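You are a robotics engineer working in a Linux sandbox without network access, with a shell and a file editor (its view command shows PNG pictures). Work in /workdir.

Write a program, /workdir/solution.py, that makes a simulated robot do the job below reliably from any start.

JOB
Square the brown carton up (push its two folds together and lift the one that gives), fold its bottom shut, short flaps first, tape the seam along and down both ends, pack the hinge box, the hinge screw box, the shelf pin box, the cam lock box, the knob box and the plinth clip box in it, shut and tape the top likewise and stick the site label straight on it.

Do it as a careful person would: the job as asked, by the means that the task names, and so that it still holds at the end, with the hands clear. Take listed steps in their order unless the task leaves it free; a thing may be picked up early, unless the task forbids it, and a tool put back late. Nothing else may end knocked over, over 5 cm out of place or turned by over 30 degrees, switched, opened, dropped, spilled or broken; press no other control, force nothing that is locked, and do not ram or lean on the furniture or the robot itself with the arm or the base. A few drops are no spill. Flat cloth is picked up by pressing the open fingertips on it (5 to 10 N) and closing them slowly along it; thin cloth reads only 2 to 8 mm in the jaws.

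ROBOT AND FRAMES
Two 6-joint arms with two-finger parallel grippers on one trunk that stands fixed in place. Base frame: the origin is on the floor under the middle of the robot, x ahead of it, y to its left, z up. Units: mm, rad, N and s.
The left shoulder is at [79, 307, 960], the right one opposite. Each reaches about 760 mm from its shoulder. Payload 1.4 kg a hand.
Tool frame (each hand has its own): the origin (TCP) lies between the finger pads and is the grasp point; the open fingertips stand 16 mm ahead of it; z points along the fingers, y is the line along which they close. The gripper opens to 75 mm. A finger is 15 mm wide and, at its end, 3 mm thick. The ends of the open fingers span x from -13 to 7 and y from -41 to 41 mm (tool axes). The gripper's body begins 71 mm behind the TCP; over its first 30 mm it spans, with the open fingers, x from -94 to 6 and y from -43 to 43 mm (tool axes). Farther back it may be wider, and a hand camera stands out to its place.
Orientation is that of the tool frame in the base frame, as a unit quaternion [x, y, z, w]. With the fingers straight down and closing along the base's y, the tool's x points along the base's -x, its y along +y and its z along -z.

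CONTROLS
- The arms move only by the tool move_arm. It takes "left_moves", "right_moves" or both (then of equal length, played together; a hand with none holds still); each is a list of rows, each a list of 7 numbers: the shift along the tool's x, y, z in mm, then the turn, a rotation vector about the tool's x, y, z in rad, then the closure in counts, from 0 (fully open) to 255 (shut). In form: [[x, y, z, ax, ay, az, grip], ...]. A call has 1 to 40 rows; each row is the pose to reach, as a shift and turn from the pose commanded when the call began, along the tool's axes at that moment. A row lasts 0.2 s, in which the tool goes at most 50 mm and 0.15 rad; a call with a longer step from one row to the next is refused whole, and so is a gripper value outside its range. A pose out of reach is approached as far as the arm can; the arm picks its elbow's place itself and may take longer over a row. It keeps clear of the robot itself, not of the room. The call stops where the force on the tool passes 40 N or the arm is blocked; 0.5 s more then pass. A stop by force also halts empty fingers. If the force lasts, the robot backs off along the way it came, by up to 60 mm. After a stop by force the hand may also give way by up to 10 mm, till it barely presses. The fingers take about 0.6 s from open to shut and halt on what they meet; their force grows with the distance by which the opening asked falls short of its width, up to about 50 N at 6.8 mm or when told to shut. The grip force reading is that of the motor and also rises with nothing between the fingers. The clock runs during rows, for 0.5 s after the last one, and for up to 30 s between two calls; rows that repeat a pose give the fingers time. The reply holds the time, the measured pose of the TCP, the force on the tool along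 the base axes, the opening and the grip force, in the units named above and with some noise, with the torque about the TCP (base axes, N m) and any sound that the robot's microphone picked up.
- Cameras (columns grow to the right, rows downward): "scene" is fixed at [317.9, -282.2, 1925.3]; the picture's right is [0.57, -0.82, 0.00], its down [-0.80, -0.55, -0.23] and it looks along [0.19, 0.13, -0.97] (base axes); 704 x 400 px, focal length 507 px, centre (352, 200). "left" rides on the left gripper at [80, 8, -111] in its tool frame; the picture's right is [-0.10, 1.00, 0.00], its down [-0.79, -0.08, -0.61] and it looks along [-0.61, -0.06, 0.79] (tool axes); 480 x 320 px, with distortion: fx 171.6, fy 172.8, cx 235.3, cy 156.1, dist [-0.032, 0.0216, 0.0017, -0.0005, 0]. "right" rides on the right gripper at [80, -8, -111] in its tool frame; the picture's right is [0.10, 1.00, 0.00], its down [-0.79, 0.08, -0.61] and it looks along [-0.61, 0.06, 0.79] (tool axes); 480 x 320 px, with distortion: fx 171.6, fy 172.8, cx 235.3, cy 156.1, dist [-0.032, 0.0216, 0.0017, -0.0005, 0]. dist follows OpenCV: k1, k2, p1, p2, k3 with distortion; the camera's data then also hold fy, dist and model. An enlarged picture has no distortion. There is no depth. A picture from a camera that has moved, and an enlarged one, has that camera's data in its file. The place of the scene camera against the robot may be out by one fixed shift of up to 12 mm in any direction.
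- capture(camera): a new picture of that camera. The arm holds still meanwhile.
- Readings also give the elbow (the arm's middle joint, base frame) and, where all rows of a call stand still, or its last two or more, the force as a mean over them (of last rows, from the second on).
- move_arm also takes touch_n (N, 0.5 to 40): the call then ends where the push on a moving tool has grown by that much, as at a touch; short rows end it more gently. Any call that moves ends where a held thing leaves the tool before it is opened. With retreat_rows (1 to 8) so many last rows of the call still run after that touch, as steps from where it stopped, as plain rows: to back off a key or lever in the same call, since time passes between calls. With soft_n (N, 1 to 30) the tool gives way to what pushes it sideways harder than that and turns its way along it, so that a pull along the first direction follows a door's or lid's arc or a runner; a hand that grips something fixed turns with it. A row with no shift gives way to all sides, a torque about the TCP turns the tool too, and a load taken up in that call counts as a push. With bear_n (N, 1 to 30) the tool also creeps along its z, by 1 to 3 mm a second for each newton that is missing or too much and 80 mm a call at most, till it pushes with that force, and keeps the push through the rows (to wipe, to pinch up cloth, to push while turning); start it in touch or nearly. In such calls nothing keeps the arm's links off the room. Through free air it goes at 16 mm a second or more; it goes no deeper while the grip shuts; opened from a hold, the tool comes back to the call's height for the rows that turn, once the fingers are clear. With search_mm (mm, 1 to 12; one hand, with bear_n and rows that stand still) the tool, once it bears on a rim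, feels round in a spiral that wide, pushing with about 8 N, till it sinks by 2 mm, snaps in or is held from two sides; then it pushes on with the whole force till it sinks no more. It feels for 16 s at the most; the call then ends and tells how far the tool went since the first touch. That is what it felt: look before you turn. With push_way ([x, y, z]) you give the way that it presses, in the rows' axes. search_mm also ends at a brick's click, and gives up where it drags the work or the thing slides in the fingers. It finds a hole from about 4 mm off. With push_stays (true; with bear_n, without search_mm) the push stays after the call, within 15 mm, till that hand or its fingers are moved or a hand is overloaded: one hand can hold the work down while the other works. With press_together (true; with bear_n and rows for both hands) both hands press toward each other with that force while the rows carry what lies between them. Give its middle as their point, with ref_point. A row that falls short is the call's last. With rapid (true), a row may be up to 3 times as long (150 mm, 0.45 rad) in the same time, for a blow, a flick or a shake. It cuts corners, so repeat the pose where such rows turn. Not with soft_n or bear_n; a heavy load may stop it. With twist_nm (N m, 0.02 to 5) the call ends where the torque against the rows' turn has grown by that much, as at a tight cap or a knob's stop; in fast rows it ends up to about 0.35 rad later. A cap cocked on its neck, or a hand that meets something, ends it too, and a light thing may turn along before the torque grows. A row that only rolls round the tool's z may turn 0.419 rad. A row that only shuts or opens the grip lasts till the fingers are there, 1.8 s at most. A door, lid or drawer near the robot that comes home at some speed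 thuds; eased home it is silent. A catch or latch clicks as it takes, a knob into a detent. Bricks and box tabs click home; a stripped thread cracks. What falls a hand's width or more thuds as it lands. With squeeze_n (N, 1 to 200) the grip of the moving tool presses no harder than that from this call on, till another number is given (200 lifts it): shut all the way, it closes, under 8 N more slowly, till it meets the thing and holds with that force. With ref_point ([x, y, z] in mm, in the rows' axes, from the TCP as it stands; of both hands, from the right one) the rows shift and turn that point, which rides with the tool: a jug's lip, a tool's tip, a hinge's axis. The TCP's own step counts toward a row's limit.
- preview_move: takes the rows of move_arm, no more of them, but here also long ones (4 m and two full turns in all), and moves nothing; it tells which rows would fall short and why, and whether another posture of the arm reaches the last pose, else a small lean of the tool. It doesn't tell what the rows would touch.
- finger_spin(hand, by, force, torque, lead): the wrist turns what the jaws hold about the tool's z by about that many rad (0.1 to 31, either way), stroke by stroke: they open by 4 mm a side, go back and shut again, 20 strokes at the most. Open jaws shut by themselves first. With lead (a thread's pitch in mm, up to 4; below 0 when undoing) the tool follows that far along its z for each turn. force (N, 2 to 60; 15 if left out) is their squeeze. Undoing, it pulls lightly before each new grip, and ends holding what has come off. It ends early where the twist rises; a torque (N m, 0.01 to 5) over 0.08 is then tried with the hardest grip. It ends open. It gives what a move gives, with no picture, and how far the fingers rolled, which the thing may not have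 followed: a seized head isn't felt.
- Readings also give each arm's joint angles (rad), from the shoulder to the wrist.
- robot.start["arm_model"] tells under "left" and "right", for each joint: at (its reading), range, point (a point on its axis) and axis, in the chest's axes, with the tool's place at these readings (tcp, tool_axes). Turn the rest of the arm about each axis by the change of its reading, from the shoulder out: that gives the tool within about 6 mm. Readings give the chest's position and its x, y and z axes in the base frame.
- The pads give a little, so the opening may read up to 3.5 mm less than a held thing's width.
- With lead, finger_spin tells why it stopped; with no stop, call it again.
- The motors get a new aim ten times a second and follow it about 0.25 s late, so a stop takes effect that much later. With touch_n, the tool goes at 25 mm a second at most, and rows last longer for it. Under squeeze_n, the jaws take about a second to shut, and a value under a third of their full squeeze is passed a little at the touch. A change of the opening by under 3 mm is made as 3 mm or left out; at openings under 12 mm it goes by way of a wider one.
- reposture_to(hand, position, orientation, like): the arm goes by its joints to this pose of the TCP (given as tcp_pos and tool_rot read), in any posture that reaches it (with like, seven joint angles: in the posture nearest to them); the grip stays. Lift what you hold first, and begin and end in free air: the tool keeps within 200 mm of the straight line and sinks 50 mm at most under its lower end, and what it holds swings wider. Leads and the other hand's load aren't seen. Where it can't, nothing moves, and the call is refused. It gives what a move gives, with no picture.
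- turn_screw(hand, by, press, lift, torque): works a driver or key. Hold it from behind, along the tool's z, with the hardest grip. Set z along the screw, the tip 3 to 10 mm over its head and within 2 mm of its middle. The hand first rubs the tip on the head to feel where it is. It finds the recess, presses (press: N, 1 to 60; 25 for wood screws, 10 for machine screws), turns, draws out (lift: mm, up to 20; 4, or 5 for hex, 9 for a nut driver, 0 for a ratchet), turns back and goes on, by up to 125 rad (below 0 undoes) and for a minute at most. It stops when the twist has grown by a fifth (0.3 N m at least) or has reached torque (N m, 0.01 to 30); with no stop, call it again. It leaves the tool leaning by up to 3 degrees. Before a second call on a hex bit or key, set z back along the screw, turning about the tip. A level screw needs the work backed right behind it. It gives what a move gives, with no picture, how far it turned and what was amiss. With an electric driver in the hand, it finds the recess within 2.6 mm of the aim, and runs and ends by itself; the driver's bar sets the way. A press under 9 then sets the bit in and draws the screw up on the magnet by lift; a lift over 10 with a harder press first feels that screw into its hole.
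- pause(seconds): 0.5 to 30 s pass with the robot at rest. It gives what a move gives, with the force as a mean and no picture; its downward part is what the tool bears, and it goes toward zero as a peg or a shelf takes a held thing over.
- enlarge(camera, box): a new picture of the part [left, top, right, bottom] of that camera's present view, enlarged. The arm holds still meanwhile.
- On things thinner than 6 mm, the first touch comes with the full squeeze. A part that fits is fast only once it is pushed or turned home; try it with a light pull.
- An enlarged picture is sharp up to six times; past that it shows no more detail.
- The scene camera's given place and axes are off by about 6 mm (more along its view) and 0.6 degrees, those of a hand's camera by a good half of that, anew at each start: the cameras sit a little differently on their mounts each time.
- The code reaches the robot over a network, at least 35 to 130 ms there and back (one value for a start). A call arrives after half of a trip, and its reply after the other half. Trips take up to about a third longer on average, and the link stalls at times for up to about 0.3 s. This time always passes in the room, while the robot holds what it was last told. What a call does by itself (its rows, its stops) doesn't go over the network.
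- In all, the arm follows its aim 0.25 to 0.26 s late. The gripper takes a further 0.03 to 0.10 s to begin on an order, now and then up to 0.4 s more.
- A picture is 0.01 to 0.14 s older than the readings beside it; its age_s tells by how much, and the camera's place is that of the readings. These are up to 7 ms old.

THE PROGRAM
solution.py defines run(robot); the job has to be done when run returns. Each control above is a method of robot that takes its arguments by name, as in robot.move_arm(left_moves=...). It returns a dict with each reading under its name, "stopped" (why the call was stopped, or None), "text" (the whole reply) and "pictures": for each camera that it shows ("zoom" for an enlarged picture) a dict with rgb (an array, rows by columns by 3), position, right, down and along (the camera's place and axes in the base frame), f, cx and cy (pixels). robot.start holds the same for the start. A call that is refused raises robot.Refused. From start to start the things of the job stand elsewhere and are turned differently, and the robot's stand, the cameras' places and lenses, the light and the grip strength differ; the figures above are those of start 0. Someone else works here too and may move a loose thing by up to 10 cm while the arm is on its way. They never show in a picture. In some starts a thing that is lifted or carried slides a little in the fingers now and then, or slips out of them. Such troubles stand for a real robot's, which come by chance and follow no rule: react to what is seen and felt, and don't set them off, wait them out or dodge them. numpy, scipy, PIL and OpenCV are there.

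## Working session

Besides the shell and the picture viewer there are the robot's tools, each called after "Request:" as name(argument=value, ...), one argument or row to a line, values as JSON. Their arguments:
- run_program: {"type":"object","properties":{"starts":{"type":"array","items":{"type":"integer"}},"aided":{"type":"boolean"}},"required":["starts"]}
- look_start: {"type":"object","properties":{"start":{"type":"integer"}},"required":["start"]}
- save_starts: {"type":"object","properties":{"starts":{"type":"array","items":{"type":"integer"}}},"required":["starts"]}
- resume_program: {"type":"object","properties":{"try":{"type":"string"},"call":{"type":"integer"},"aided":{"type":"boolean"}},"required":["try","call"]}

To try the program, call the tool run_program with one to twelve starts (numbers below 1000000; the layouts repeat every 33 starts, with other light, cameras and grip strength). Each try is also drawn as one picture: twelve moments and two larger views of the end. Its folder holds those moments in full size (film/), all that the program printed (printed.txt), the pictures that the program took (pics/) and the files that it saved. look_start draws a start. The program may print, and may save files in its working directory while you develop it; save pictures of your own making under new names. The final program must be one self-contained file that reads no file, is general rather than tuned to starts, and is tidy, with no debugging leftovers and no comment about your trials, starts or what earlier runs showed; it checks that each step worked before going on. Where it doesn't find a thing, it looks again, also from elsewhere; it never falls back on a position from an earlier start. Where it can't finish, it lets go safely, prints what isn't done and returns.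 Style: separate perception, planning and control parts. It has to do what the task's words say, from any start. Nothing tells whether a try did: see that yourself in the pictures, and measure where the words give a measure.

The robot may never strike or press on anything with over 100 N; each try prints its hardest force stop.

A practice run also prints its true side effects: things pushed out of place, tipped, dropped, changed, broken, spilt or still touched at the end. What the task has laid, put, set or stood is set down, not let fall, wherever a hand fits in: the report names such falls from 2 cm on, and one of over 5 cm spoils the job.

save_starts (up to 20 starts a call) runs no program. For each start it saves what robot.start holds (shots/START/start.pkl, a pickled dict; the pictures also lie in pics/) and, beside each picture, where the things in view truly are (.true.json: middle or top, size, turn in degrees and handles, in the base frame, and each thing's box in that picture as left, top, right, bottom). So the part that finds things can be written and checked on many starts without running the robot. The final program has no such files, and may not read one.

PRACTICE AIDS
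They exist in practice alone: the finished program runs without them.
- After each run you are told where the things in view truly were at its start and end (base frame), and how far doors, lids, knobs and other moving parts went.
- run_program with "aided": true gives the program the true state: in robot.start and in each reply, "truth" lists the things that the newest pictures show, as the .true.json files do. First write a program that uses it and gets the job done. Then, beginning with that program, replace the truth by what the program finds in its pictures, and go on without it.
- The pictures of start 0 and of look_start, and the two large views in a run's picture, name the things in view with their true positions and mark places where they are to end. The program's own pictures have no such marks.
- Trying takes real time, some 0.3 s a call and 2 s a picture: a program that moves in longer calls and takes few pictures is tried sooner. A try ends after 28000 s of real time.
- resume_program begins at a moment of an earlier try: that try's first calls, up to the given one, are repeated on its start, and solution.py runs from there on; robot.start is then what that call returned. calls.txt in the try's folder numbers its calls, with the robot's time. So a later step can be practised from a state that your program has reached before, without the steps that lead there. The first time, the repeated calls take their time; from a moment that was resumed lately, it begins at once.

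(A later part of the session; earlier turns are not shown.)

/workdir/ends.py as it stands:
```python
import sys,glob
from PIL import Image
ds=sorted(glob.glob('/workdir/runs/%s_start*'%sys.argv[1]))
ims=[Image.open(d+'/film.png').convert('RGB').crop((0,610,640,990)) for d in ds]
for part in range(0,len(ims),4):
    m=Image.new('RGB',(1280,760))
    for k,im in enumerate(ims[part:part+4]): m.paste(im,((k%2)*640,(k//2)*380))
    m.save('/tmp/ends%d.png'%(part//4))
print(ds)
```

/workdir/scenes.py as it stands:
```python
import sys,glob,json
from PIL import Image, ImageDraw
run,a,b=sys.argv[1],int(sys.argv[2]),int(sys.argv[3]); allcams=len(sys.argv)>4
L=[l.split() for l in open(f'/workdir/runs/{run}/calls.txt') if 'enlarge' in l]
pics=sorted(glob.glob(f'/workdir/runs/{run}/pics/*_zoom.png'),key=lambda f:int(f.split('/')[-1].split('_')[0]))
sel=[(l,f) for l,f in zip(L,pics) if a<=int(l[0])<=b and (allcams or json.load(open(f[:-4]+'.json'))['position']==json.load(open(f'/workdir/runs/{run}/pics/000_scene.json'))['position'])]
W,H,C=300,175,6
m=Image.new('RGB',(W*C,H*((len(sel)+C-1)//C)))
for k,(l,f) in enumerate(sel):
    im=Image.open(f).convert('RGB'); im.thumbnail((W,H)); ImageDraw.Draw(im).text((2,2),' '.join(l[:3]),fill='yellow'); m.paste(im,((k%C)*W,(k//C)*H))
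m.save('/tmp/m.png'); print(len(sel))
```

View /tmp/ends0.png

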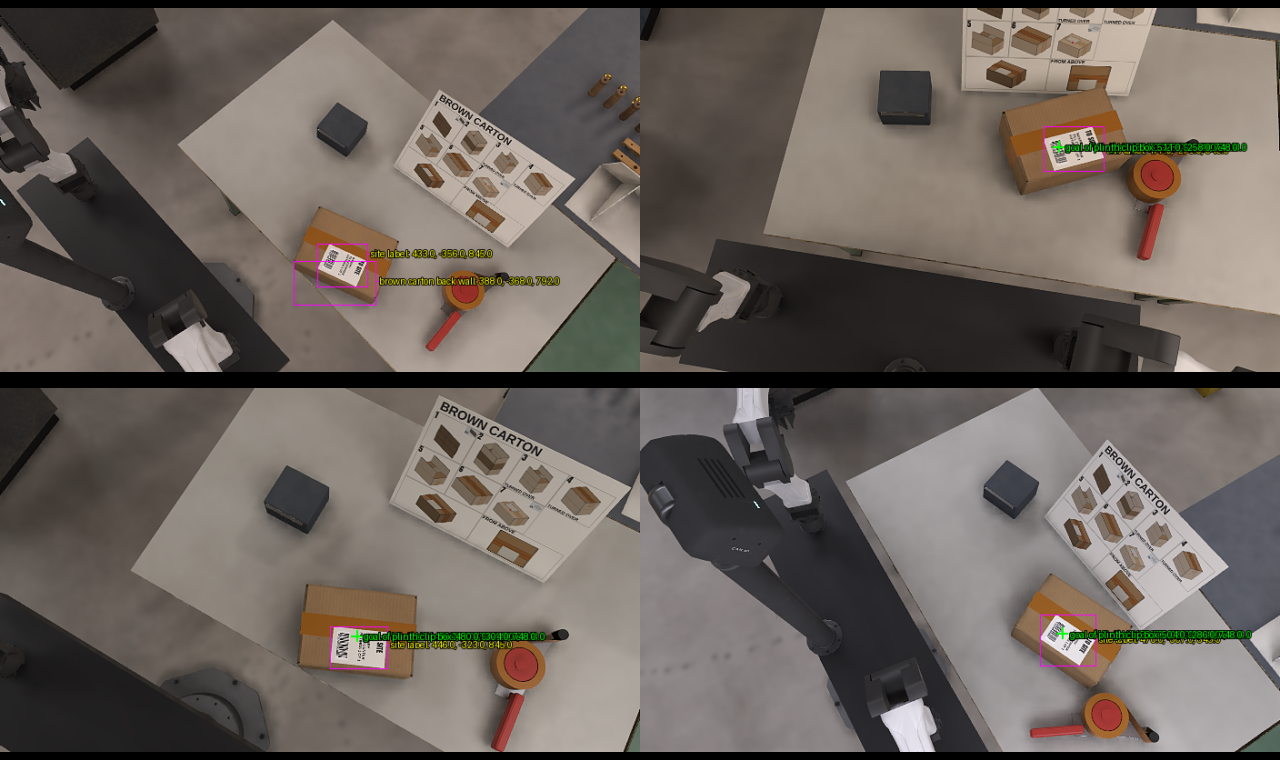

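View /tmp/ends1.png

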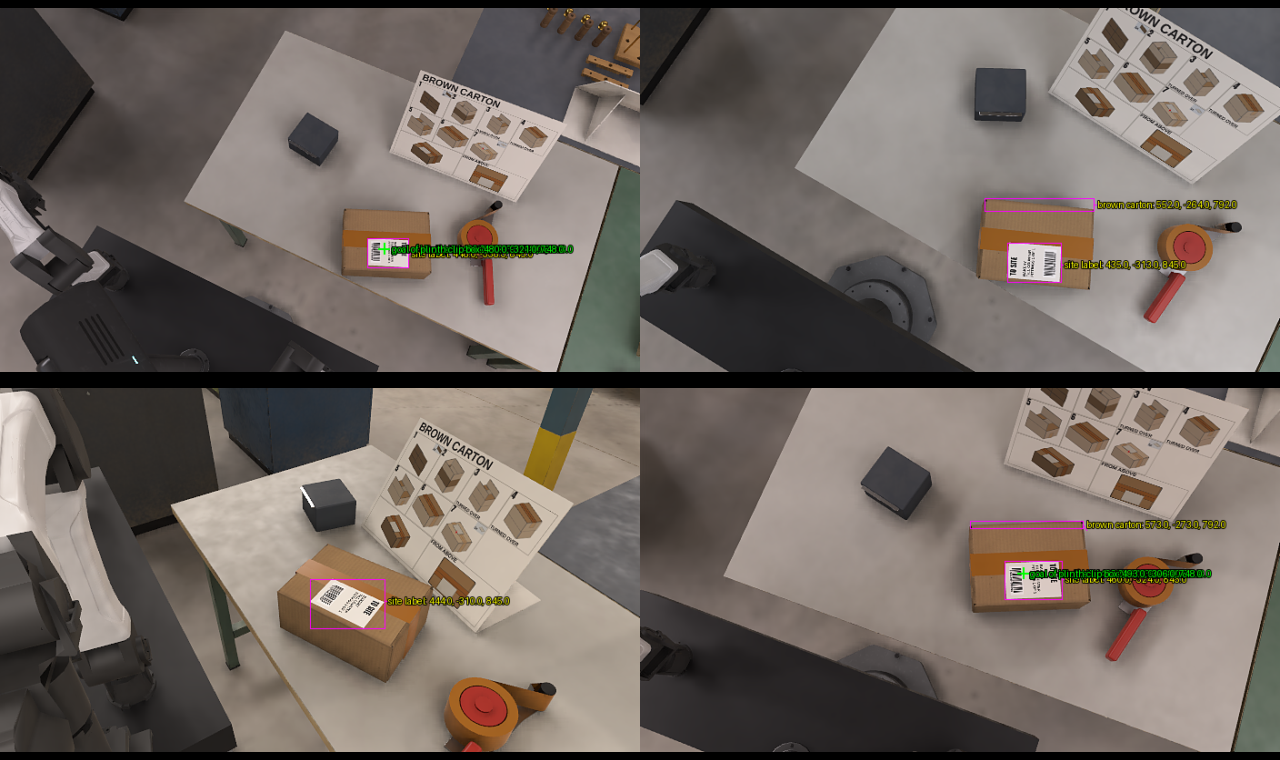

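View /tmp/m.png

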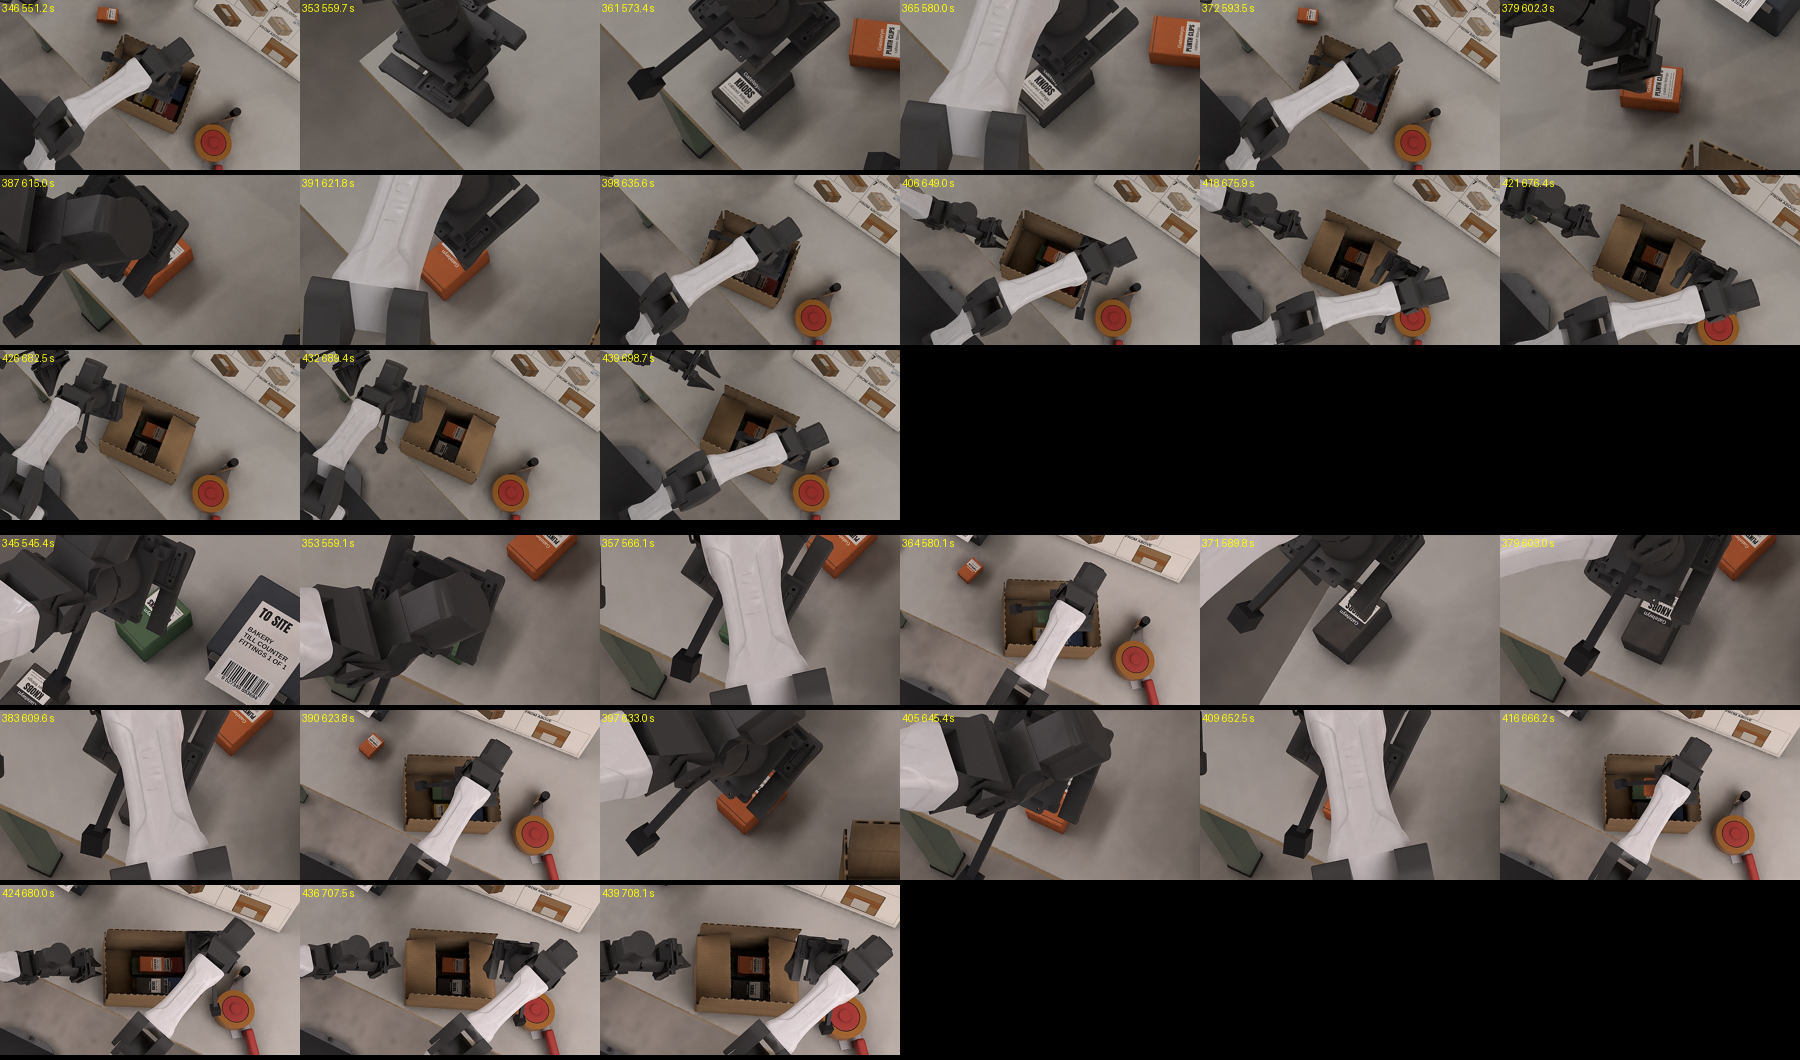

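Request:
run_program(
  starts=[204,205,206,207,208,209,210,211],
)

```text
start 204: the program ran to its end; ended at 950 s after 599 calls; force stops 0; side effects: none; picture: runs/151_start204/film.png
truly, at the start (base frame, mm): brown carton middle [459.0, -214.0, 742.0], turned -100.0 degrees; hinge box middle [340.0, 280.0, 758.0], turned -74.0 degrees; brown carton inside top [415.0, -207.0, 828.0], turned -100.0 degrees; hinge screw box middle [466.0, 150.0, 756.0], turned -168.0 degrees; shelf pin box middle [394.0, 94.0, 754.0], turned 2.0 degrees; cam lock box middle [480.0, 8.0, 757.0], turned 107.0 degrees; knob box middle [643.0, 168.0, 759.0], turned 159.0 degrees; plinth clip box middle [318.0, 107.0, 757.0], turned 102.0 degrees; site label middle [610.0, 3.0, 815.0], turned -55.0 degrees; brown carton left bottom flap middle [376.0, -164.0, 749.0], turned to 0.0 degrees (shut 90.0, open 0.0); brown carton front bottom flap middle [366.0, -198.0, 742.0], turned to 0.0 degrees (shut 90.0, open 0.0); brown carton left wall middle [465.0, -179.0, 749.0], turned to 2.0 degrees (shut 90.0, open 0.0); brown carton back bottom flap middle [338.0, -366.0, 752.0], turned to 0.0 degrees (shut 90.0, open 0.0); brown carton left top flap middle [553.0, -195.0, 749.0], turned to 0.0 degrees (shut 90.0, open 0.0); brown carton back wall middle [430.0, -382.0, 752.0], turned to 178.0 degrees (shut 90.0, open 0.0); brown carton front top flap middle [551.0, -230.0, 742.0], turned to 0.0 degrees (shut 90.0, open 0.0)
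truly, at the end (base frame, mm): brown carton middle [546.0, -291.0, 792.0], turned -67.0 degrees; hinge box middle [467.0, -401.0, 765.0], turned -158.0 degrees; brown carton inside top [466.0, -325.0, 748.0], turned -67.0 degrees; hinge screw box middle [532.0, -384.0, 763.0], turned -157.0 degrees; shelf pin box middle [439.0, -332.0, 757.0], turned -155.0 degrees; cam lock box middle [494.0, -313.0, 762.0], turned 24.0 degrees; knob box middle [501.0, -327.0, 799.0], turned 24.0 degrees; plinth clip box middle [439.0, -342.0, 795.0], turned 23.0 degrees; site label middle [433.0, -346.0, 845.0], turned -157.0 degrees; brown carton back wall middle [387.0, -360.0, 792.0], turned to 90.6 degrees (shut 90.0, open 0.0)
truly, parts that move: brown carton left bottom flap turns from 90 (shut) to 0 (open) degrees: 0 at the start, 0 to 166.8 on the way, 89.7 at the end; brown carton front bottom flap turns from 90 (shut) to 0 (open) degrees: 0 at the start, -1.4 to 90.3 on the way, 90 at the end; brown carton left wall turns from 90 (shut) to 0 (open) degrees: 2 at the start, 2 to 135 on the way, 89.4 at the end; brown carton back bottom flap turns from 90 (shut) to 0 (open) degrees: 0 at the start, -5 to 90.3 on the way, 90 at the end; brown carton left top flap turns from 90 (shut) to 0 (open) degrees: 0 at the start, -1.5 to 163.7 on the way, 90 at the end; brown carton back wall turns from 90 (shut) to 0 (open) degrees: 178 at the start, 45 to 178 on the way, 90.6 at the end; brown carton front top flap turns from 90 (shut) to 0 (open) degrees: 0 at the start, -1.8 to 90.3 on the way, 90.2 at the end; brown carton back top flap turns from 90 (shut) to 0 (open) degrees: 0 at the start, -0.7 to 90.3 on the way, 90.2 at the end
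The carton is packed, taped and labelled.

start 205: the program ran to its end; ended at 947 s after 606 calls; force stops 0; side effects: none; picture: runs/151_start205/film.png
truly, at the start (base frame, mm): brown carton middle [411.0, -120.0, 742.0], turned -90.0 degrees; hinge box middle [405.0, 319.0, 758.0], turned -64.0 degrees; brown carton inside top [366.0, -120.0, 828.0], turned -90.0 degrees; hinge screw box middle [342.0, 158.0, 756.0], turned 165.0 degrees; shelf pin box middle [289.0, 64.0, 754.0], turned 177.0 degrees; cam lock box middle [524.0, 317.0, 757.0], turned -143.0 degrees; knob box middle [295.0, 280.0, 759.0], turned 122.0 degrees; plinth clip box middle [437.0, 108.0, 757.0], turned -72.0 degrees; site label middle [580.0, 127.0, 815.0], turned -111.0 degrees; brown carton left bottom flap middle [321.0, -84.0, 749.0], turned to 0.0 degrees (shut 90.0, open 0.0); brown carton front bottom flap middle [317.0, -119.0, 742.0], turned to 0.0 degrees (shut 90.0, open 0.0); brown carton left wall middle [411.0, -85.0, 749.0], turned to 2.0 degrees (shut 90.0, open 0.0); brown carton back bottom flap middle [316.0, -289.0, 752.0], turned to 0.0 degrees (shut 90.0, open 0.0); brown carton left top flap middle [501.0, -85.0, 749.0], turned to 0.0 degrees (shut 90.0, open 0.0); brown carton front top flap middle [505.0, -121.0, 742.0], turned to 0.0 degrees (shut 90.0, open 0.0); brown carton back wall middle [410.0, -290.0, 752.0], turned to 178.0 degrees (shut 90.0, open 0.0)
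truly, at the end (base frame, mm): brown carton middle [548.0, -262.0, 792.0], turned -70.0 degrees; hinge box middle [464.0, -368.0, 765.0], turned -160.0 degrees; hinge screw box middle [528.0, -351.0, 763.0], turned 19.0 degrees; shelf pin box middle [438.0, -297.0, 759.0], turned 24.0 degrees; knob box middle [439.0, -313.0, 799.0], turned 20.0 degrees; plinth clip box middle [502.0, -299.0, 797.0], turned -158.0 degrees; site label middle [432.0, -308.0, 845.0], turned -160.0 degrees
truly, parts that move: brown carton left bottom flap turns from 90 (shut) to 0 (open) degrees: 0 at the start, 0 to 166.4 on the way, 89.7 at the end; brown carton front bottom flap turns from 90 (shut) to 0 (open) degrees: 0 at the start, -1.5 to 90.3 on the way, 90 at the end; brown carton left wall turns from 90 (shut) to 0 (open) degrees: 2 at the start, 2 to 135 on the way, 89.6 at the end; brown carton back bottom flap turns from 90 (shut) to 0 (open) degrees: 0 at the start, -5.7 to 90.3 on the way, 90 at the end; brown carton left top flap turns from 90 (shut) to 0 (open) degrees: 0 at the start, -1.5 to 163.4 on the way, 89.9 at the end; brown carton front top flap turns from 90 (shut) to 0 (open) degrees: 0 at the start, -1.8 to 90.3 on the way, 90.2 at the end; brown carton back wall turns from 90 (shut) to 0 (open) degrees: 178 at the start, 45 to 178 on the way, 90.4 at the end; brown carton back top flap turns from 90 (shut) to 0 (open) degrees: 0 at the start, -0.6 to 90.3 on the way, 90.2 at the end
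The carton is packed, taped and labelled.

start 206: the program ran to its end; ended at 963 s after 575 calls; force stops 0; side effects: none; picture: runs/151_start206/film.png
truly, at the start (base frame, mm): brown carton middle [458.0, -141.0, 742.0], turned -69.0 degrees; hinge box middle [373.0, 278.0, 758.0], turned 46.0 degrees; brown carton inside top [417.0, -157.0, 828.0], turned -69.0 degrees; hinge screw box middle [375.0, 152.0, 756.0], turned 43.0 degrees; shelf pin box middle [346.0, 41.0, 754.0], turned -177.0 degrees; cam lock box middle [499.0, 262.0, 757.0], turned 135.0 degrees; knob box middle [540.0, 157.0, 759.0], turned -104.0 degrees; plinth clip box middle [502.0, 60.0, 757.0], turned -76.0 degrees; site label middle [648.0, 104.0, 815.0], turned -82.0 degrees; brown carton left bottom flap middle [362.0, -140.0, 749.0], turned to 0.0 degrees (shut 90.0, open 0.0); brown carton front bottom flap middle [371.0, -175.0, 742.0], turned to 0.0 degrees (shut 90.0, open 0.0); brown carton left wall middle [446.0, -108.0, 749.0], turned to 2.0 degrees (shut 90.0, open 0.0); brown carton left top flap middle [530.0, -76.0, 749.0], turned to 0.0 degrees (shut 90.0, open 0.0); brown carton front top flap middle [546.0, -108.0, 742.0], turned to 0.0 degrees (shut 90.0, open 0.0); brown carton back bottom flap middle [431.0, -333.0, 752.0], turned to 0.0 degrees (shut 90.0, open 0.0); brown carton back wall middle [519.0, -300.0, 752.0], turned to 178.0 degrees (shut 90.0, open 0.0)
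truly, at the end (base frame, mm): brown carton middle [568.0, -277.0, 792.0], turned -70.0 degrees; hinge box middle [480.0, -384.0, 765.0], turned 20.0 degrees; brown carton inside top [487.0, -307.0, 748.0], turned -70.0 degrees; hinge screw box middle [545.0, -367.0, 763.0], turned 21.0 degrees; shelf pin box middle [457.0, -313.0, 759.0], turned 21.0 degrees; cam lock box middle [512.0, -298.0, 764.0], turned 21.0 degrees; knob box middle [456.0, -328.0, 799.0], turned -159.0 degrees; plinth clip box middle [517.0, -314.0, 798.0], turned -159.0 degrees; site label middle [457.0, -323.0, 845.0], turned -160.0 degrees
truly, parts that move: brown carton left bottom flap turns from 90 (shut) to 0 (open) degrees: 0 at the start, 0 to 162.7 on the way, 89.7 at the end; brown carton front bottom flap turns from 90 (shut) to 0 (open) degrees: 0 at the start, -1.5 to 90.3 on the way, 90 at the end; brown carton left wall turns from 90 (shut) to 0 (open) degrees: 2 at the start, 2 to 135 on the way, 89.5 at the end; brown carton left top flap turns from 90 (shut) to 0 (open) degrees: 0 at the start, -1.4 to 163.2 on the way, 89.9 at the end; brown carton front top flap turns from 90 (shut) to 0 (open) degrees: 0 at the start, -2.3 to 90.3 on the way, 90.2 at the end; brown carton back bottom flap turns from 90 (shut) to 0 (open) degrees: 0 at the start, -3.4 to 90.3 on the way, 90 at the end; brown carton back wall turns from 90 (shut) to 0 (open) degrees: 178 at the start, 45 to 178 on the way, 90.5 at the end; brown carton back top flap turns from 90 (shut) to 0 (open) degrees: 0 at the start, -0.8 to 90.3 on the way, 90.2 at the end
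The carton is packed, taped and labelled.

start 207: the program ran to its end; ended at 1019 s after 641 calls; force stops 0; side effects: none; picture: runs/151_start207/film.png
truly, at the start (base frame, mm): brown carton middle [442.0, -228.0, 742.0], turned -89.0 degrees; hinge box middle [271.0, 116.0, 758.0], turned -73.0 degrees; brown carton inside top [397.0, -228.0, 828.0], turned -89.0 degrees; hinge screw box middle [285.0, -12.0, 756.0], turned -115.0 degrees; shelf pin box middle [494.0, 142.0, 754.0], turned -174.0 degrees; cam lock box middle [344.0, 218.0, 757.0], turned 39.0 degrees; knob box middle [385.0, 34.0, 759.0], turned -104.0 degrees; plinth clip box middle [427.0, -55.0, 757.0], turned 93.0 degrees; site label middle [541.0, 4.0, 815.0], turned -92.0 degrees; brown carton left bottom flap middle [351.0, -194.0, 749.0], turned to 0.0 degrees (shut 90.0, open 0.0); brown carton front bottom flap middle [348.0, -229.0, 742.0], turned to 0.0 degrees (shut 90.0, open 0.0); brown carton left wall middle [441.0, -192.0, 749.0], turned to 2.0 degrees (shut 90.0, open 0.0); brown carton back bottom flap middle [351.0, -399.0, 752.0], turned to 0.0 degrees (shut 90.0, open 0.0); brown carton back wall middle [445.0, -397.0, 752.0], turned to 178.0 degrees (shut 90.0, open 0.0); brown carton left top flap middle [531.0, -191.0, 749.0], turned to 0.0 degrees (shut 90.0, open 0.0); brown carton front top flap middle [536.0, -226.0, 742.0], turned to 0.0 degrees (shut 90.0, open 0.0)
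truly, at the end (base frame, mm): brown carton middle [528.0, -280.0, 792.0], turned -65.0 degrees; hinge box middle [451.0, -392.0, 765.0], turned 24.0 degrees; hinge screw box middle [514.0, -370.0, 763.0], turned -154.0 degrees; shelf pin box middle [422.0, -324.0, 759.0], turned -148.0 degrees; cam lock box middle [490.0, -296.0, 762.0], turned 26.0 degrees; knob box middle [423.0, -340.0, 799.0], turned -156.0 degrees; plinth clip box middle [484.0, -322.0, 797.0], turned 26.0 degrees; site label middle [419.0, -337.0, 845.0], turned -155.0 degrees; brown carton back wall middle [370.0, -354.0, 792.0], turned to 90.3 degrees (shut 90.0, open 0.0)
truly, parts that move: brown carton left bottom flap turns from 90 (shut) to 0 (open) degrees: 0 at the start, 0 to 164.1 on the way, 89.7 at the end; brown carton front bottom flap turns from 90 (shut) to 0 (open) degrees: 0 at the start, -2 to 90.3 on the way, 90 at the end; brown carton left wall turns from 90 (shut) to 0 (open) degrees: 2 at the start, 2 to 135 on the way, 89.7 at the end; brown carton back bottom flap turns from 90 (shut) to 0 (open) degrees: 0 at the start, -4.2 to 90.3 on the way, 90 at the end; brown carton back wall turns from 90 (shut) to 0 (open) degrees: 178 at the start, 45 to 178 on the way, 90.3 at the end; brown carton left top flap turns from 90 (shut) to 0 (open) degrees: 0 at the start, -3.7 to 160.3 on the way, 89.9 at the end; brown carton front top flap turns from 90 (shut) to 0 (open) degrees: 0 at the start, -2.1 to 90.3 on the way, 90.2 at the end; brown carton back top flap turns from 90 (shut) to 0 (open) degrees: 0 at the start, -1.1 to 90.3 on the way, 90.2 at the end
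Trying again, since the fingers did not close on the hinge box as they should.
The carton is packed, taped and labelled.

start 208: the program ran to its end; ended at 941 s after 563 calls; force stops 0; side effects: none; picture: runs/151_start208/film.png
truly, at the start (base frame, mm): brown carton middle [495.0, -270.0, 742.0], turned -90.0 degrees; hinge box middle [407.0, 81.0, 758.0], turned -171.0 degrees; brown carton inside top [450.0, -270.0, 828.0], turned -90.0 degrees; hinge screw box middle [382.0, -9.0, 756.0], turned -92.0 degrees; shelf pin box middle [344.0, -81.0, 754.0], turned -53.0 degrees; cam lock box middle [517.0, 96.0, 757.0], turned -121.0 degrees; knob box middle [492.0, -9.0, 759.0], turned -92.0 degrees; plinth clip box middle [492.0, -88.0, 757.0], turned -89.0 degrees; site label middle [615.0, -25.0, 815.0], turned -90.0 degrees; brown carton left bottom flap middle [405.0, -235.0, 749.0], turned to 0.0 degrees (shut 90.0, open 0.0); brown carton front bottom flap middle [401.0, -270.0, 742.0], turned to 0.0 degrees (shut 90.0, open 0.0); brown carton left wall middle [495.0, -235.0, 749.0], turned to 2.0 degrees (shut 90.0, open 0.0); brown carton back bottom flap middle [401.0, -440.0, 752.0], turned to 0.0 degrees (shut 90.0, open 0.0); brown carton back wall middle [495.0, -440.0, 752.0], turned to 178.0 degrees (shut 90.0, open 0.0); brown carton left top flap middle [585.0, -235.0, 749.0], turned to 0.0 degrees (shut 90.0, open 0.0); brown carton front top flap middle [589.0, -270.0, 742.0], turned to 0.0 degrees (shut 90.0, open 0.0)
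truly, at the end (base frame, mm): brown carton middle [560.0, -273.0, 792.0], turned -66.0 degrees; hinge box middle [482.0, -383.0, 765.0], turned 25.0 degrees; hinge screw box middle [546.0, -365.0, 763.0], turned -156.0 degrees; shelf pin box middle [455.0, -316.0, 759.0], turned -154.0 degrees; cam lock box middle [510.0, -296.0, 762.0], turned -155.0 degrees; knob box middle [452.0, -330.0, 799.0], turned -155.0 degrees; plinth clip box middle [514.0, -312.0, 797.0], turned -155.0 degrees; site label middle [449.0, -328.0, 845.0], turned -156.0 degrees
truly, parts that move: brown carton left bottom flap turns from 90 (shut) to 0 (open) degrees: 0 at the start, 0 to 163.5 on the way, 89.7 at the end; brown carton front bottom flap turns from 90 (shut) to 0 (open) degrees: 0 at the start, -1.5 to 90.3 on the way, 90 at the end; brown carton left wall turns from 90 (shut) to 0 (open) degrees: 2 at the start, 2 to 135 on the way, 89.4 at the end; brown carton back bottom flap turns from 90 (shut) to 0 (open) degrees: 0 at the start, -3 to 90.3 on the way, 90 at the end; brown carton back wall turns from 90 (shut) to 0 (open) degrees: 178 at the start, 45 to 178 on the way, 90.6 at the end; brown carton left top flap turns from 90 (shut) to 0 (open) degrees: 0 at the start, -1.5 to 163.6 on the way, 89.9 at the end; brown carton front top flap turns from 90 (shut) to 0 (open) degrees: 0 at the start, -2.4 to 90.3 on the way, 90.2 at the end; brown carton back top flap turns from 90 (shut) to 0 (open) degrees: 0 at the start, -0.4 to 90.3 on the way, 90.2 at the end
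The carton is packed, taped and labelled.

start 209: the program ran to its end; ended at 1028 s after 600 calls; force stops 0; side effects: none; picture: runs/151_start209/film.png
truly, at the start (base frame, mm): brown carton middle [468.0, -124.0, 742.0], turned -77.0 degrees; hinge box middle [343.0, 317.0, 758.0], turned -158.0 degrees; brown carton inside top [424.0, -133.0, 828.0], turned -77.0 degrees; hinge screw box middle [368.0, 219.0, 756.0], turned -72.0 degrees; shelf pin box middle [297.0, 101.0, 754.0], turned -90.0 degrees; cam lock box middle [467.0, 202.0, 757.0], turned -28.0 degrees; knob box middle [518.0, 332.0, 759.0], turned 1.0 degrees; plinth clip box middle [416.0, 58.0, 757.0], turned 125.0 degrees; site label middle [562.0, 189.0, 815.0], turned -89.0 degrees; brown carton left bottom flap middle [372.0, -109.0, 749.0], turned to 0.0 degrees (shut 90.0, open 0.0); brown carton front bottom flap middle [376.0, -144.0, 742.0], turned to 0.0 degrees (shut 90.0, open 0.0); brown carton left wall middle [460.0, -89.0, 749.0], turned to 2.0 degrees (shut 90.0, open 0.0); brown carton back bottom flap middle [414.0, -310.0, 752.0], turned to 0.0 degrees (shut 90.0, open 0.0); brown carton left top flap middle [548.0, -69.0, 749.0], turned to 0.0 degrees (shut 90.0, open 0.0); label feeder middle [588.0, 189.0, 777.0], turned -89.0 degrees; brown carton front top flap middle [559.0, -103.0, 742.0], turned to 0.0 degrees (shut 90.0, open 0.0)
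truly, at the end (base frame, mm): brown carton middle [570.0, -278.0, 792.0], turned -70.0 degrees; hinge box middle [487.0, -391.0, 765.0], turned -159.0 degrees; brown carton inside top [488.0, -308.0, 748.0], turned -70.0 degrees; hinge screw box middle [549.0, -372.0, 763.0], turned -158.0 degrees; shelf pin box middle [463.0, -313.0, 757.0], turned -159.0 degrees; cam lock box middle [525.0, -315.0, 799.0], turned 20.0 degrees; knob box middle [513.0, -297.0, 764.0], turned -159.0 degrees; plinth clip box middle [460.0, -331.0, 795.0], turned 21.0 degrees; site label middle [455.0, -326.0, 845.0], turned -160.0 degrees
truly, parts that move: brown carton left bottom flap turns from 90 (shut) to 0 (open) degrees: 0 at the start, 0 to 161.4 on the way, 89.7 at the end; brown carton front bottom flap turns from 90 (shut) to 0 (open) degrees: 0 at the start, -1.2 to 90.3 on the way, 90 at the end; brown carton left wall turns from 90 (shut) to 0 (open) degrees: 2 at the start, 2 to 135 on the way, 89.4 at the end; brown carton back bottom flap turns from 90 (shut) to 0 (open) degrees: 0 at the start, -2 to 90.3 on the way, 90 at the end; brown carton left top flap turns from 90 (shut) to 0 (open) degrees: 0 at the start, -1.5 to 160.9 on the way, 89.9 at the end; brown carton front top flap turns from 90 (shut) to 0 (open) degrees: 0 at the start, -1.8 to 90.3 on the way, 90.2 at the end; brown carton back wall turns from 90 (shut) to 0 (open) degrees: 178 at the start, 45 to 178 on the way, 90.6 at the end; brown carton back top flap turns from 90 (shut) to 0 (open) degrees: 0 at the start, -1.1 to 90.3 on the way, 90.2 at the end
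Trying again, since stopped in row 6 (right hand): the held thing left the tool; the commanded pose is now the measured one.
The carton is packed, taped and labelled.

start 210: the program ran to its end; ended at 1025 s after 656 calls; force stops 1, the hardest at 40 N; side effects: none; picture: runs/151_start210/film.png
truly, at the start (base frame, mm): brown carton middle [507.0, -183.0, 742.0], turned -64.0 degrees; hinge box middle [573.0, 121.0, 758.0], turned 58.0 degrees; brown carton inside top [467.0, -203.0, 828.0], turned -64.0 degrees; hinge screw box middle [445.0, 152.0, 756.0], turned 109.0 degrees; shelf pin box middle [409.0, 41.0, 754.0], turned -112.0 degrees; cam lock box middle [467.0, 262.0, 757.0], turned -78.0 degrees; knob box middle [531.0, 6.0, 759.0], turned 102.0 degrees; plinth clip box middle [650.0, 257.0, 757.0], turned 68.0 degrees; site label middle [727.0, -18.0, 815.0], turned -58.0 degrees; brown carton left bottom flap middle [411.0, -191.0, 749.0], turned to 0.0 degrees (shut 90.0, open 0.0); brown carton front bottom flap middle [423.0, -225.0, 742.0], turned to 0.0 degrees (shut 90.0, open 0.0); brown carton left wall middle [492.0, -152.0, 749.0], turned to 2.0 degrees (shut 90.0, open 0.0); brown carton back bottom flap middle [498.0, -377.0, 752.0], turned to 0.0 degrees (shut 90.0, open 0.0); brown carton left top flap middle [572.0, -112.0, 749.0], turned to 0.0 degrees (shut 90.0, open 0.0); brown carton front top flap middle [591.0, -142.0, 742.0], turned to 0.0 degrees (shut 90.0, open 0.0); brown carton back wall middle [582.0, -335.0, 752.0], turned to 178.0 degrees (shut 90.0, open 0.0)
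truly, at the end (base frame, mm): brown carton middle [538.0, -286.0, 792.0], turned -67.0 degrees; hinge box middle [456.0, -396.0, 765.0], turned 22.0 degrees; brown carton inside top [458.0, -320.0, 748.0], turned -67.0 degrees; hinge screw box middle [520.0, -381.0, 763.0], turned 22.0 degrees; shelf pin box middle [428.0, -328.0, 757.0], turned -157.0 degrees; cam lock box middle [481.0, -310.0, 762.0], turned -157.0 degrees; knob box middle [425.0, -340.0, 797.0], turned 22.0 degrees; plinth clip box middle [488.0, -327.0, 797.0], turned 24.0 degrees; site label middle [421.0, -330.0, 845.0], turned 23.0 degrees; brown carton back wall middle [378.0, -355.0, 792.0], turned to 90.4 degrees (shut 90.0, open 0.0)
truly, parts that move: brown carton left bottom flap turns from 90 (shut) to 0 (open) degrees: 0 at the start, 0 to 165.8 on the way, 89.7 at the end; brown carton front bottom flap turns from 90 (shut) to 0 (open) degrees: 0 at the start, -1.7 to 90.3 on the way, 90 at the end; brown carton left wall turns from 90 (shut) to 0 (open) degrees: 2 at the start, 2 to 135 on the way, 89.6 at the end; brown carton back bottom flap turns from 90 (shut) to 0 (open) degrees: 0 at the start, -4.4 to 90.3 on the way, 90 at the end; brown carton left top flap turns from 90 (shut) to 0 (open) degrees: 0 at the start, -2.1 to 164.8 on the way, 89.9 at the end; brown carton front top flap turns from 90 (shut) to 0 (open) degrees: 0 at the start, -1.6 to 90.3 on the way, 90.2 at the end; brown carton back wall turns from 90 (shut) to 0 (open) degrees: 178 at the start, 45 to 178 on the way, 90.4 at the end; brown carton back top flap turns from 90 (shut) to 0 (open) degrees: 0 at the start, -0.5 to 90.3 on the way, 90.2 at the end
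Trying again, since stopped in row 6 (right hand): the force on the tool passed its limit at 40 N (the readings are from after the stop); the commanded pose is now the measured one.
Trying again, since stopped in row 6 (right hand): the held thing left the tool; the commanded pose is now the measured one.
Trying again, since stopped in row 6 (right hand): the held thing left the tool; the commanded pose is now the measured one.
The carton is packed, taped and labelled.

start 211: the program ran to its end; ended at 1048 s after 677 calls; force stops 0; side effects: none; picture: runs/151_start211/film.png
truly, at the start (base frame, mm): brown carton middle [395.0, -220.0, 742.0], turned -90.0 degrees; hinge box middle [438.0, 201.0, 758.0], turned 6.0 degrees; brown carton inside top [350.0, -220.0, 828.0], turned -90.0 degrees; hinge screw box middle [255.0, 36.0, 756.0], turned -116.0 degrees; shelf pin box middle [282.0, -38.0, 754.0], turned -89.0 degrees; cam lock box middle [386.0, 72.0, 757.0], turned 141.0 degrees; knob box middle [291.0, 173.0, 759.0], turned -16.0 degrees; plinth clip box middle [392.0, -38.0, 757.0], turned -89.0 degrees; site label middle [515.0, 25.0, 815.0], turned -90.0 degrees; brown carton left bottom flap middle [305.0, -185.0, 749.0], turned to 0.0 degrees (shut 90.0, open 0.0); brown carton front bottom flap middle [301.0, -220.0, 742.0], turned to 0.0 degrees (shut 90.0, open 0.0); brown carton left wall middle [395.0, -185.0, 749.0], turned to 2.0 degrees (shut 90.0, open 0.0); brown carton back bottom flap middle [301.0, -390.0, 752.0], turned to 0.0 degrees (shut 90.0, open 0.0); brown carton back wall middle [395.0, -390.0, 752.0], turned to 178.0 degrees (shut 90.0, open 0.0); brown carton left top flap middle [485.0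, -185.0, 749.0], turned to 0.0 degrees (shut 90.0, open 0.0); brown carton front top flap middle [489.0, -220.0, 742.0], turned to 0.0 degrees (shut 90.0, open 0.0)
truly, at the end (base frame, mm): brown carton middle [543.0, -262.0, 792.0], turned -67.0 degrees; hinge box middle [460.0, -375.0, 765.0], turned -156.0 degrees; brown carton inside top [463.0, -297.0, 748.0], turned -67.0 degrees; hinge screw box middle [523.0, -356.0, 763.0], turned 24.0 degrees; shelf pin box middle [439.0, -325.0, 797.0], turned -156.0 degrees; cam lock box middle [497.0, -298.0, 795.0], turned 24.0 degrees; knob box middle [430.0, -302.0, 765.0], turned -154.0 degrees; plinth clip box middle [490.0, -287.0, 760.0], turned 24.0 degrees; site label middle [431.0, -316.0, 845.0], turned -156.0 degrees
truly, parts that move: brown carton left bottom flap turns from 90 (shut) to 0 (open) degrees: 0 at the start, 0 to 162.7 on the way, 89.7 at the end; brown carton front bottom flap turns from 90 (shut) to 0 (open) degrees: 0 at the start, -1.5 to 90.3 on the way, 90 at the end; brown carton left wall turns from 90 (shut) to 0 (open) degrees: 2 at the start, 2 to 135 on the way, 89.5 at the end; brown carton back bottom flap turns from 90 (shut) to 0 (open) degrees: 0 at the start, -4.1 to 90.3 on the way, 90 at the end; brown carton back wall turns from 90 (shut) to 0 (open) degrees: 178 at the start, 45 to 178 on the way, 90.5 at the end; brown carton left top flap turns from 90 (shut) to 0 (open) degrees: 0 at the start, -1.2 to 162.9 on the way, 90 at the end; brown carton front top flap turns from 90 (shut) to 0 (open) degrees: 0 at the start, -1.8 to 90.3 on the way, 90.2 at the end; brown carton back top flap turns from 90 (shut) to 0 (open) degrees: 0 at the start, -0.7 to 90.3 on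 the way, 90.2 at the end
Trying again, since stopped in row 6 (left hand): the held thing left the tool; the commanded pose is now the measured one.
Trying again, since stopped in row 6 (right hand): the held thing left the tool; the commanded pose is now the measured one.
Trying again, since the fingers did not close on the cam lock box as they should.
Trying again, since stopped in row 7 (left hand): the held thing left the tool; the commanded pose is now the measured one.
The carton is packed, taped and labelled.
```

```bash
cd /workdir; python3 ends.py 151 >/dev/null; python3 scenes.py 151_start210 50 140; sed -n 135,226p dev/p_skills.py
```

```text
13
class Squarer(Skill):
    """Opens the flat carton into a square tube."""

    def __init__(self, job):
        super().__init__(job)
        self.height, self.push, self.good_enough = 8.5, 18.0, Planner.GOOD

    def square(self):
        while self.carton.spread < Carton.STILL_FLAT and self.make_room():
            pass
        anchor, fork, _ = self.planner.squaring()
        fork, anchor = self.approach(self.carton, fork, anchor, among_boxes=True)
        self.rig.move(80, left=anchor.landing(), right=fork.entry())
        if self.carton.spread < Carton.STILL_FLAT:
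            self.pop(anchor, fork)
        self.overbend(anchor, fork)
        self.look_at_carton(15)
        if self.carton.spread < 82 * DEG:
            raise Trouble("the carton springs back")

    def look_again(self):
        """After a trouble the carton may stand open by any angle."""
        self.carton.doubt = vec(10, 1, 1, 1, 1) * DEG
        self.carton.other_states = [self.carton.opened(spread * DEG, 0) for spread in (2, 20, 40, 65, 90)]
        self.eyes.find(self.carton)
        self.carton.doubt = np.minimum(self.carton.doubt, 2 * DEG)

    def make_room(self):
        """Move the gun and the flat carton if the hands need it; True if the carton should be judged again."""
        gun_place, carton_place = self.planner.making_room(self.good_enough)
        if gun_place:
            self.job.taper.lay_gun(gun_place)
        if carton_place:
            self.slide(self.carton, *self.planner.sliding(carton_place))
            self.look_at_carton(1, 0.5)
        self.good_enough /= 3
        return carton_place and self.good_enough > 0.04

    def bend(self, anchor, fork, spreads, **state):
        pushes = [max(0.0, fork.force(spread)[0] - 1.5) for spread in spreads]
        self.rig.move(80, settle=2, left=[anchor.at(0, 0, push, 8, **state) for push in pushes],
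                      right=[fork.on(spread, shifted=state.get("shifted", 0), down=1) for spread in spreads])

    def pop(self, anchor, fork):
        """Push the two folds together and lift the right one; what is felt sets the next attempt."""
        _, y, z = self.meet_fold(fork)
        self.rig.move(60, left=anchor.at(0, 0, 7, 9), right=fork.at(y, z, 9))
        flat = self.span()
        log('   flat', flat, fork.frame.inv() @ self.right.at @ Fork.PAD_END, fork.frame.inv() @ self.left.at @ TIP_CORNER)  # dev
        if flat > 385:
            self.rig.move(60, settle=5, left=[anchor.at(0, 0, push - 1, 10) for push in (9, self.push)],
                          right=[fork.at(y, z + 24, push, 0.5 - push / 18) for push in (9, self.push)])
        if self.span() < 380:
            self.height -= 1.5
            raise Trouble("a finger slipped over the fold")
        self.bend(anchor, fork, (20, 28, 36, 45))
        log('   span', flat - self.span())  # dev
        if not 7 < flat - self.span() < 32:
            self.height, self.push = self.height + 0.9, min(self.push + 4, 26)
            raise Trouble("the carton did not open")
        vars(self.carton).update(vars(self.carton.opened(40 * DEG, 0)))

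    def span(self):
        return np.linalg.norm(self.right.at @ Fork.PAD_END - self.left.at @ TIP_CORNER)

    def meet_fold(self, fork):
        """Feel for the table, then bring the fingertip against the end of the fold; returns where it is."""
        def tip_after(*points):
            self.rig.move(40, settle=2, right=[fork.at(*point) for point in points])
            return fork.frame.inv() @ self.right.at @ Fork.PAD_END

        wanted = tip_after((-306, 8), (-306, -3, 0, -3))[2] + self.height
        aimed = 2 * wanted - tip_after((-306, wanted), (-297, wanted))[2]
        return tip_after((-280, aimed))

    def overbend(self, anchor, fork):
        """Bend the walls well past square, since they spring back."""
        spread = max(75.0, self.carton.spread / DEG)
        self.bend(anchor, fork, np.linspace(self.carton.spread / DEG, spread, 5))
        fork = fork.seated(self.right.at, spread)
        vars(self.carton).update(vars(self.carton.opened(88 * DEG, fork.shift)))
        self.rig.move(40, 0.2, left=anchor.shifting(),
                      right=[fork.on(spread, 0.8, share, down=1) for share in (0, 0, 0.8, 1, 1)])
        self.bend(anchor, fork, (90, 100, 108), shifted=1, clear=1)
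        fork = fork.seated(self.right.at, 108)
        self.rig.move(150, left=[anchor.at(0, 0, 0, 5, 1, 1), *anchor.leaving()], right=fork.on(108, 0.4, 1, down=6))
        self.rig.move(80, settle=30, right=[fork.on(each, 0.4, 1, down=5) for each in (115, 123, 131, 139)])
        easing = (135, 0), (120, 0), (105, 2), (90, 8), (85, 50)
        self.rig.move(80, right=[fork.on(each, 0, 1, off) for each, off in easing])


class Turner(Skill):
```

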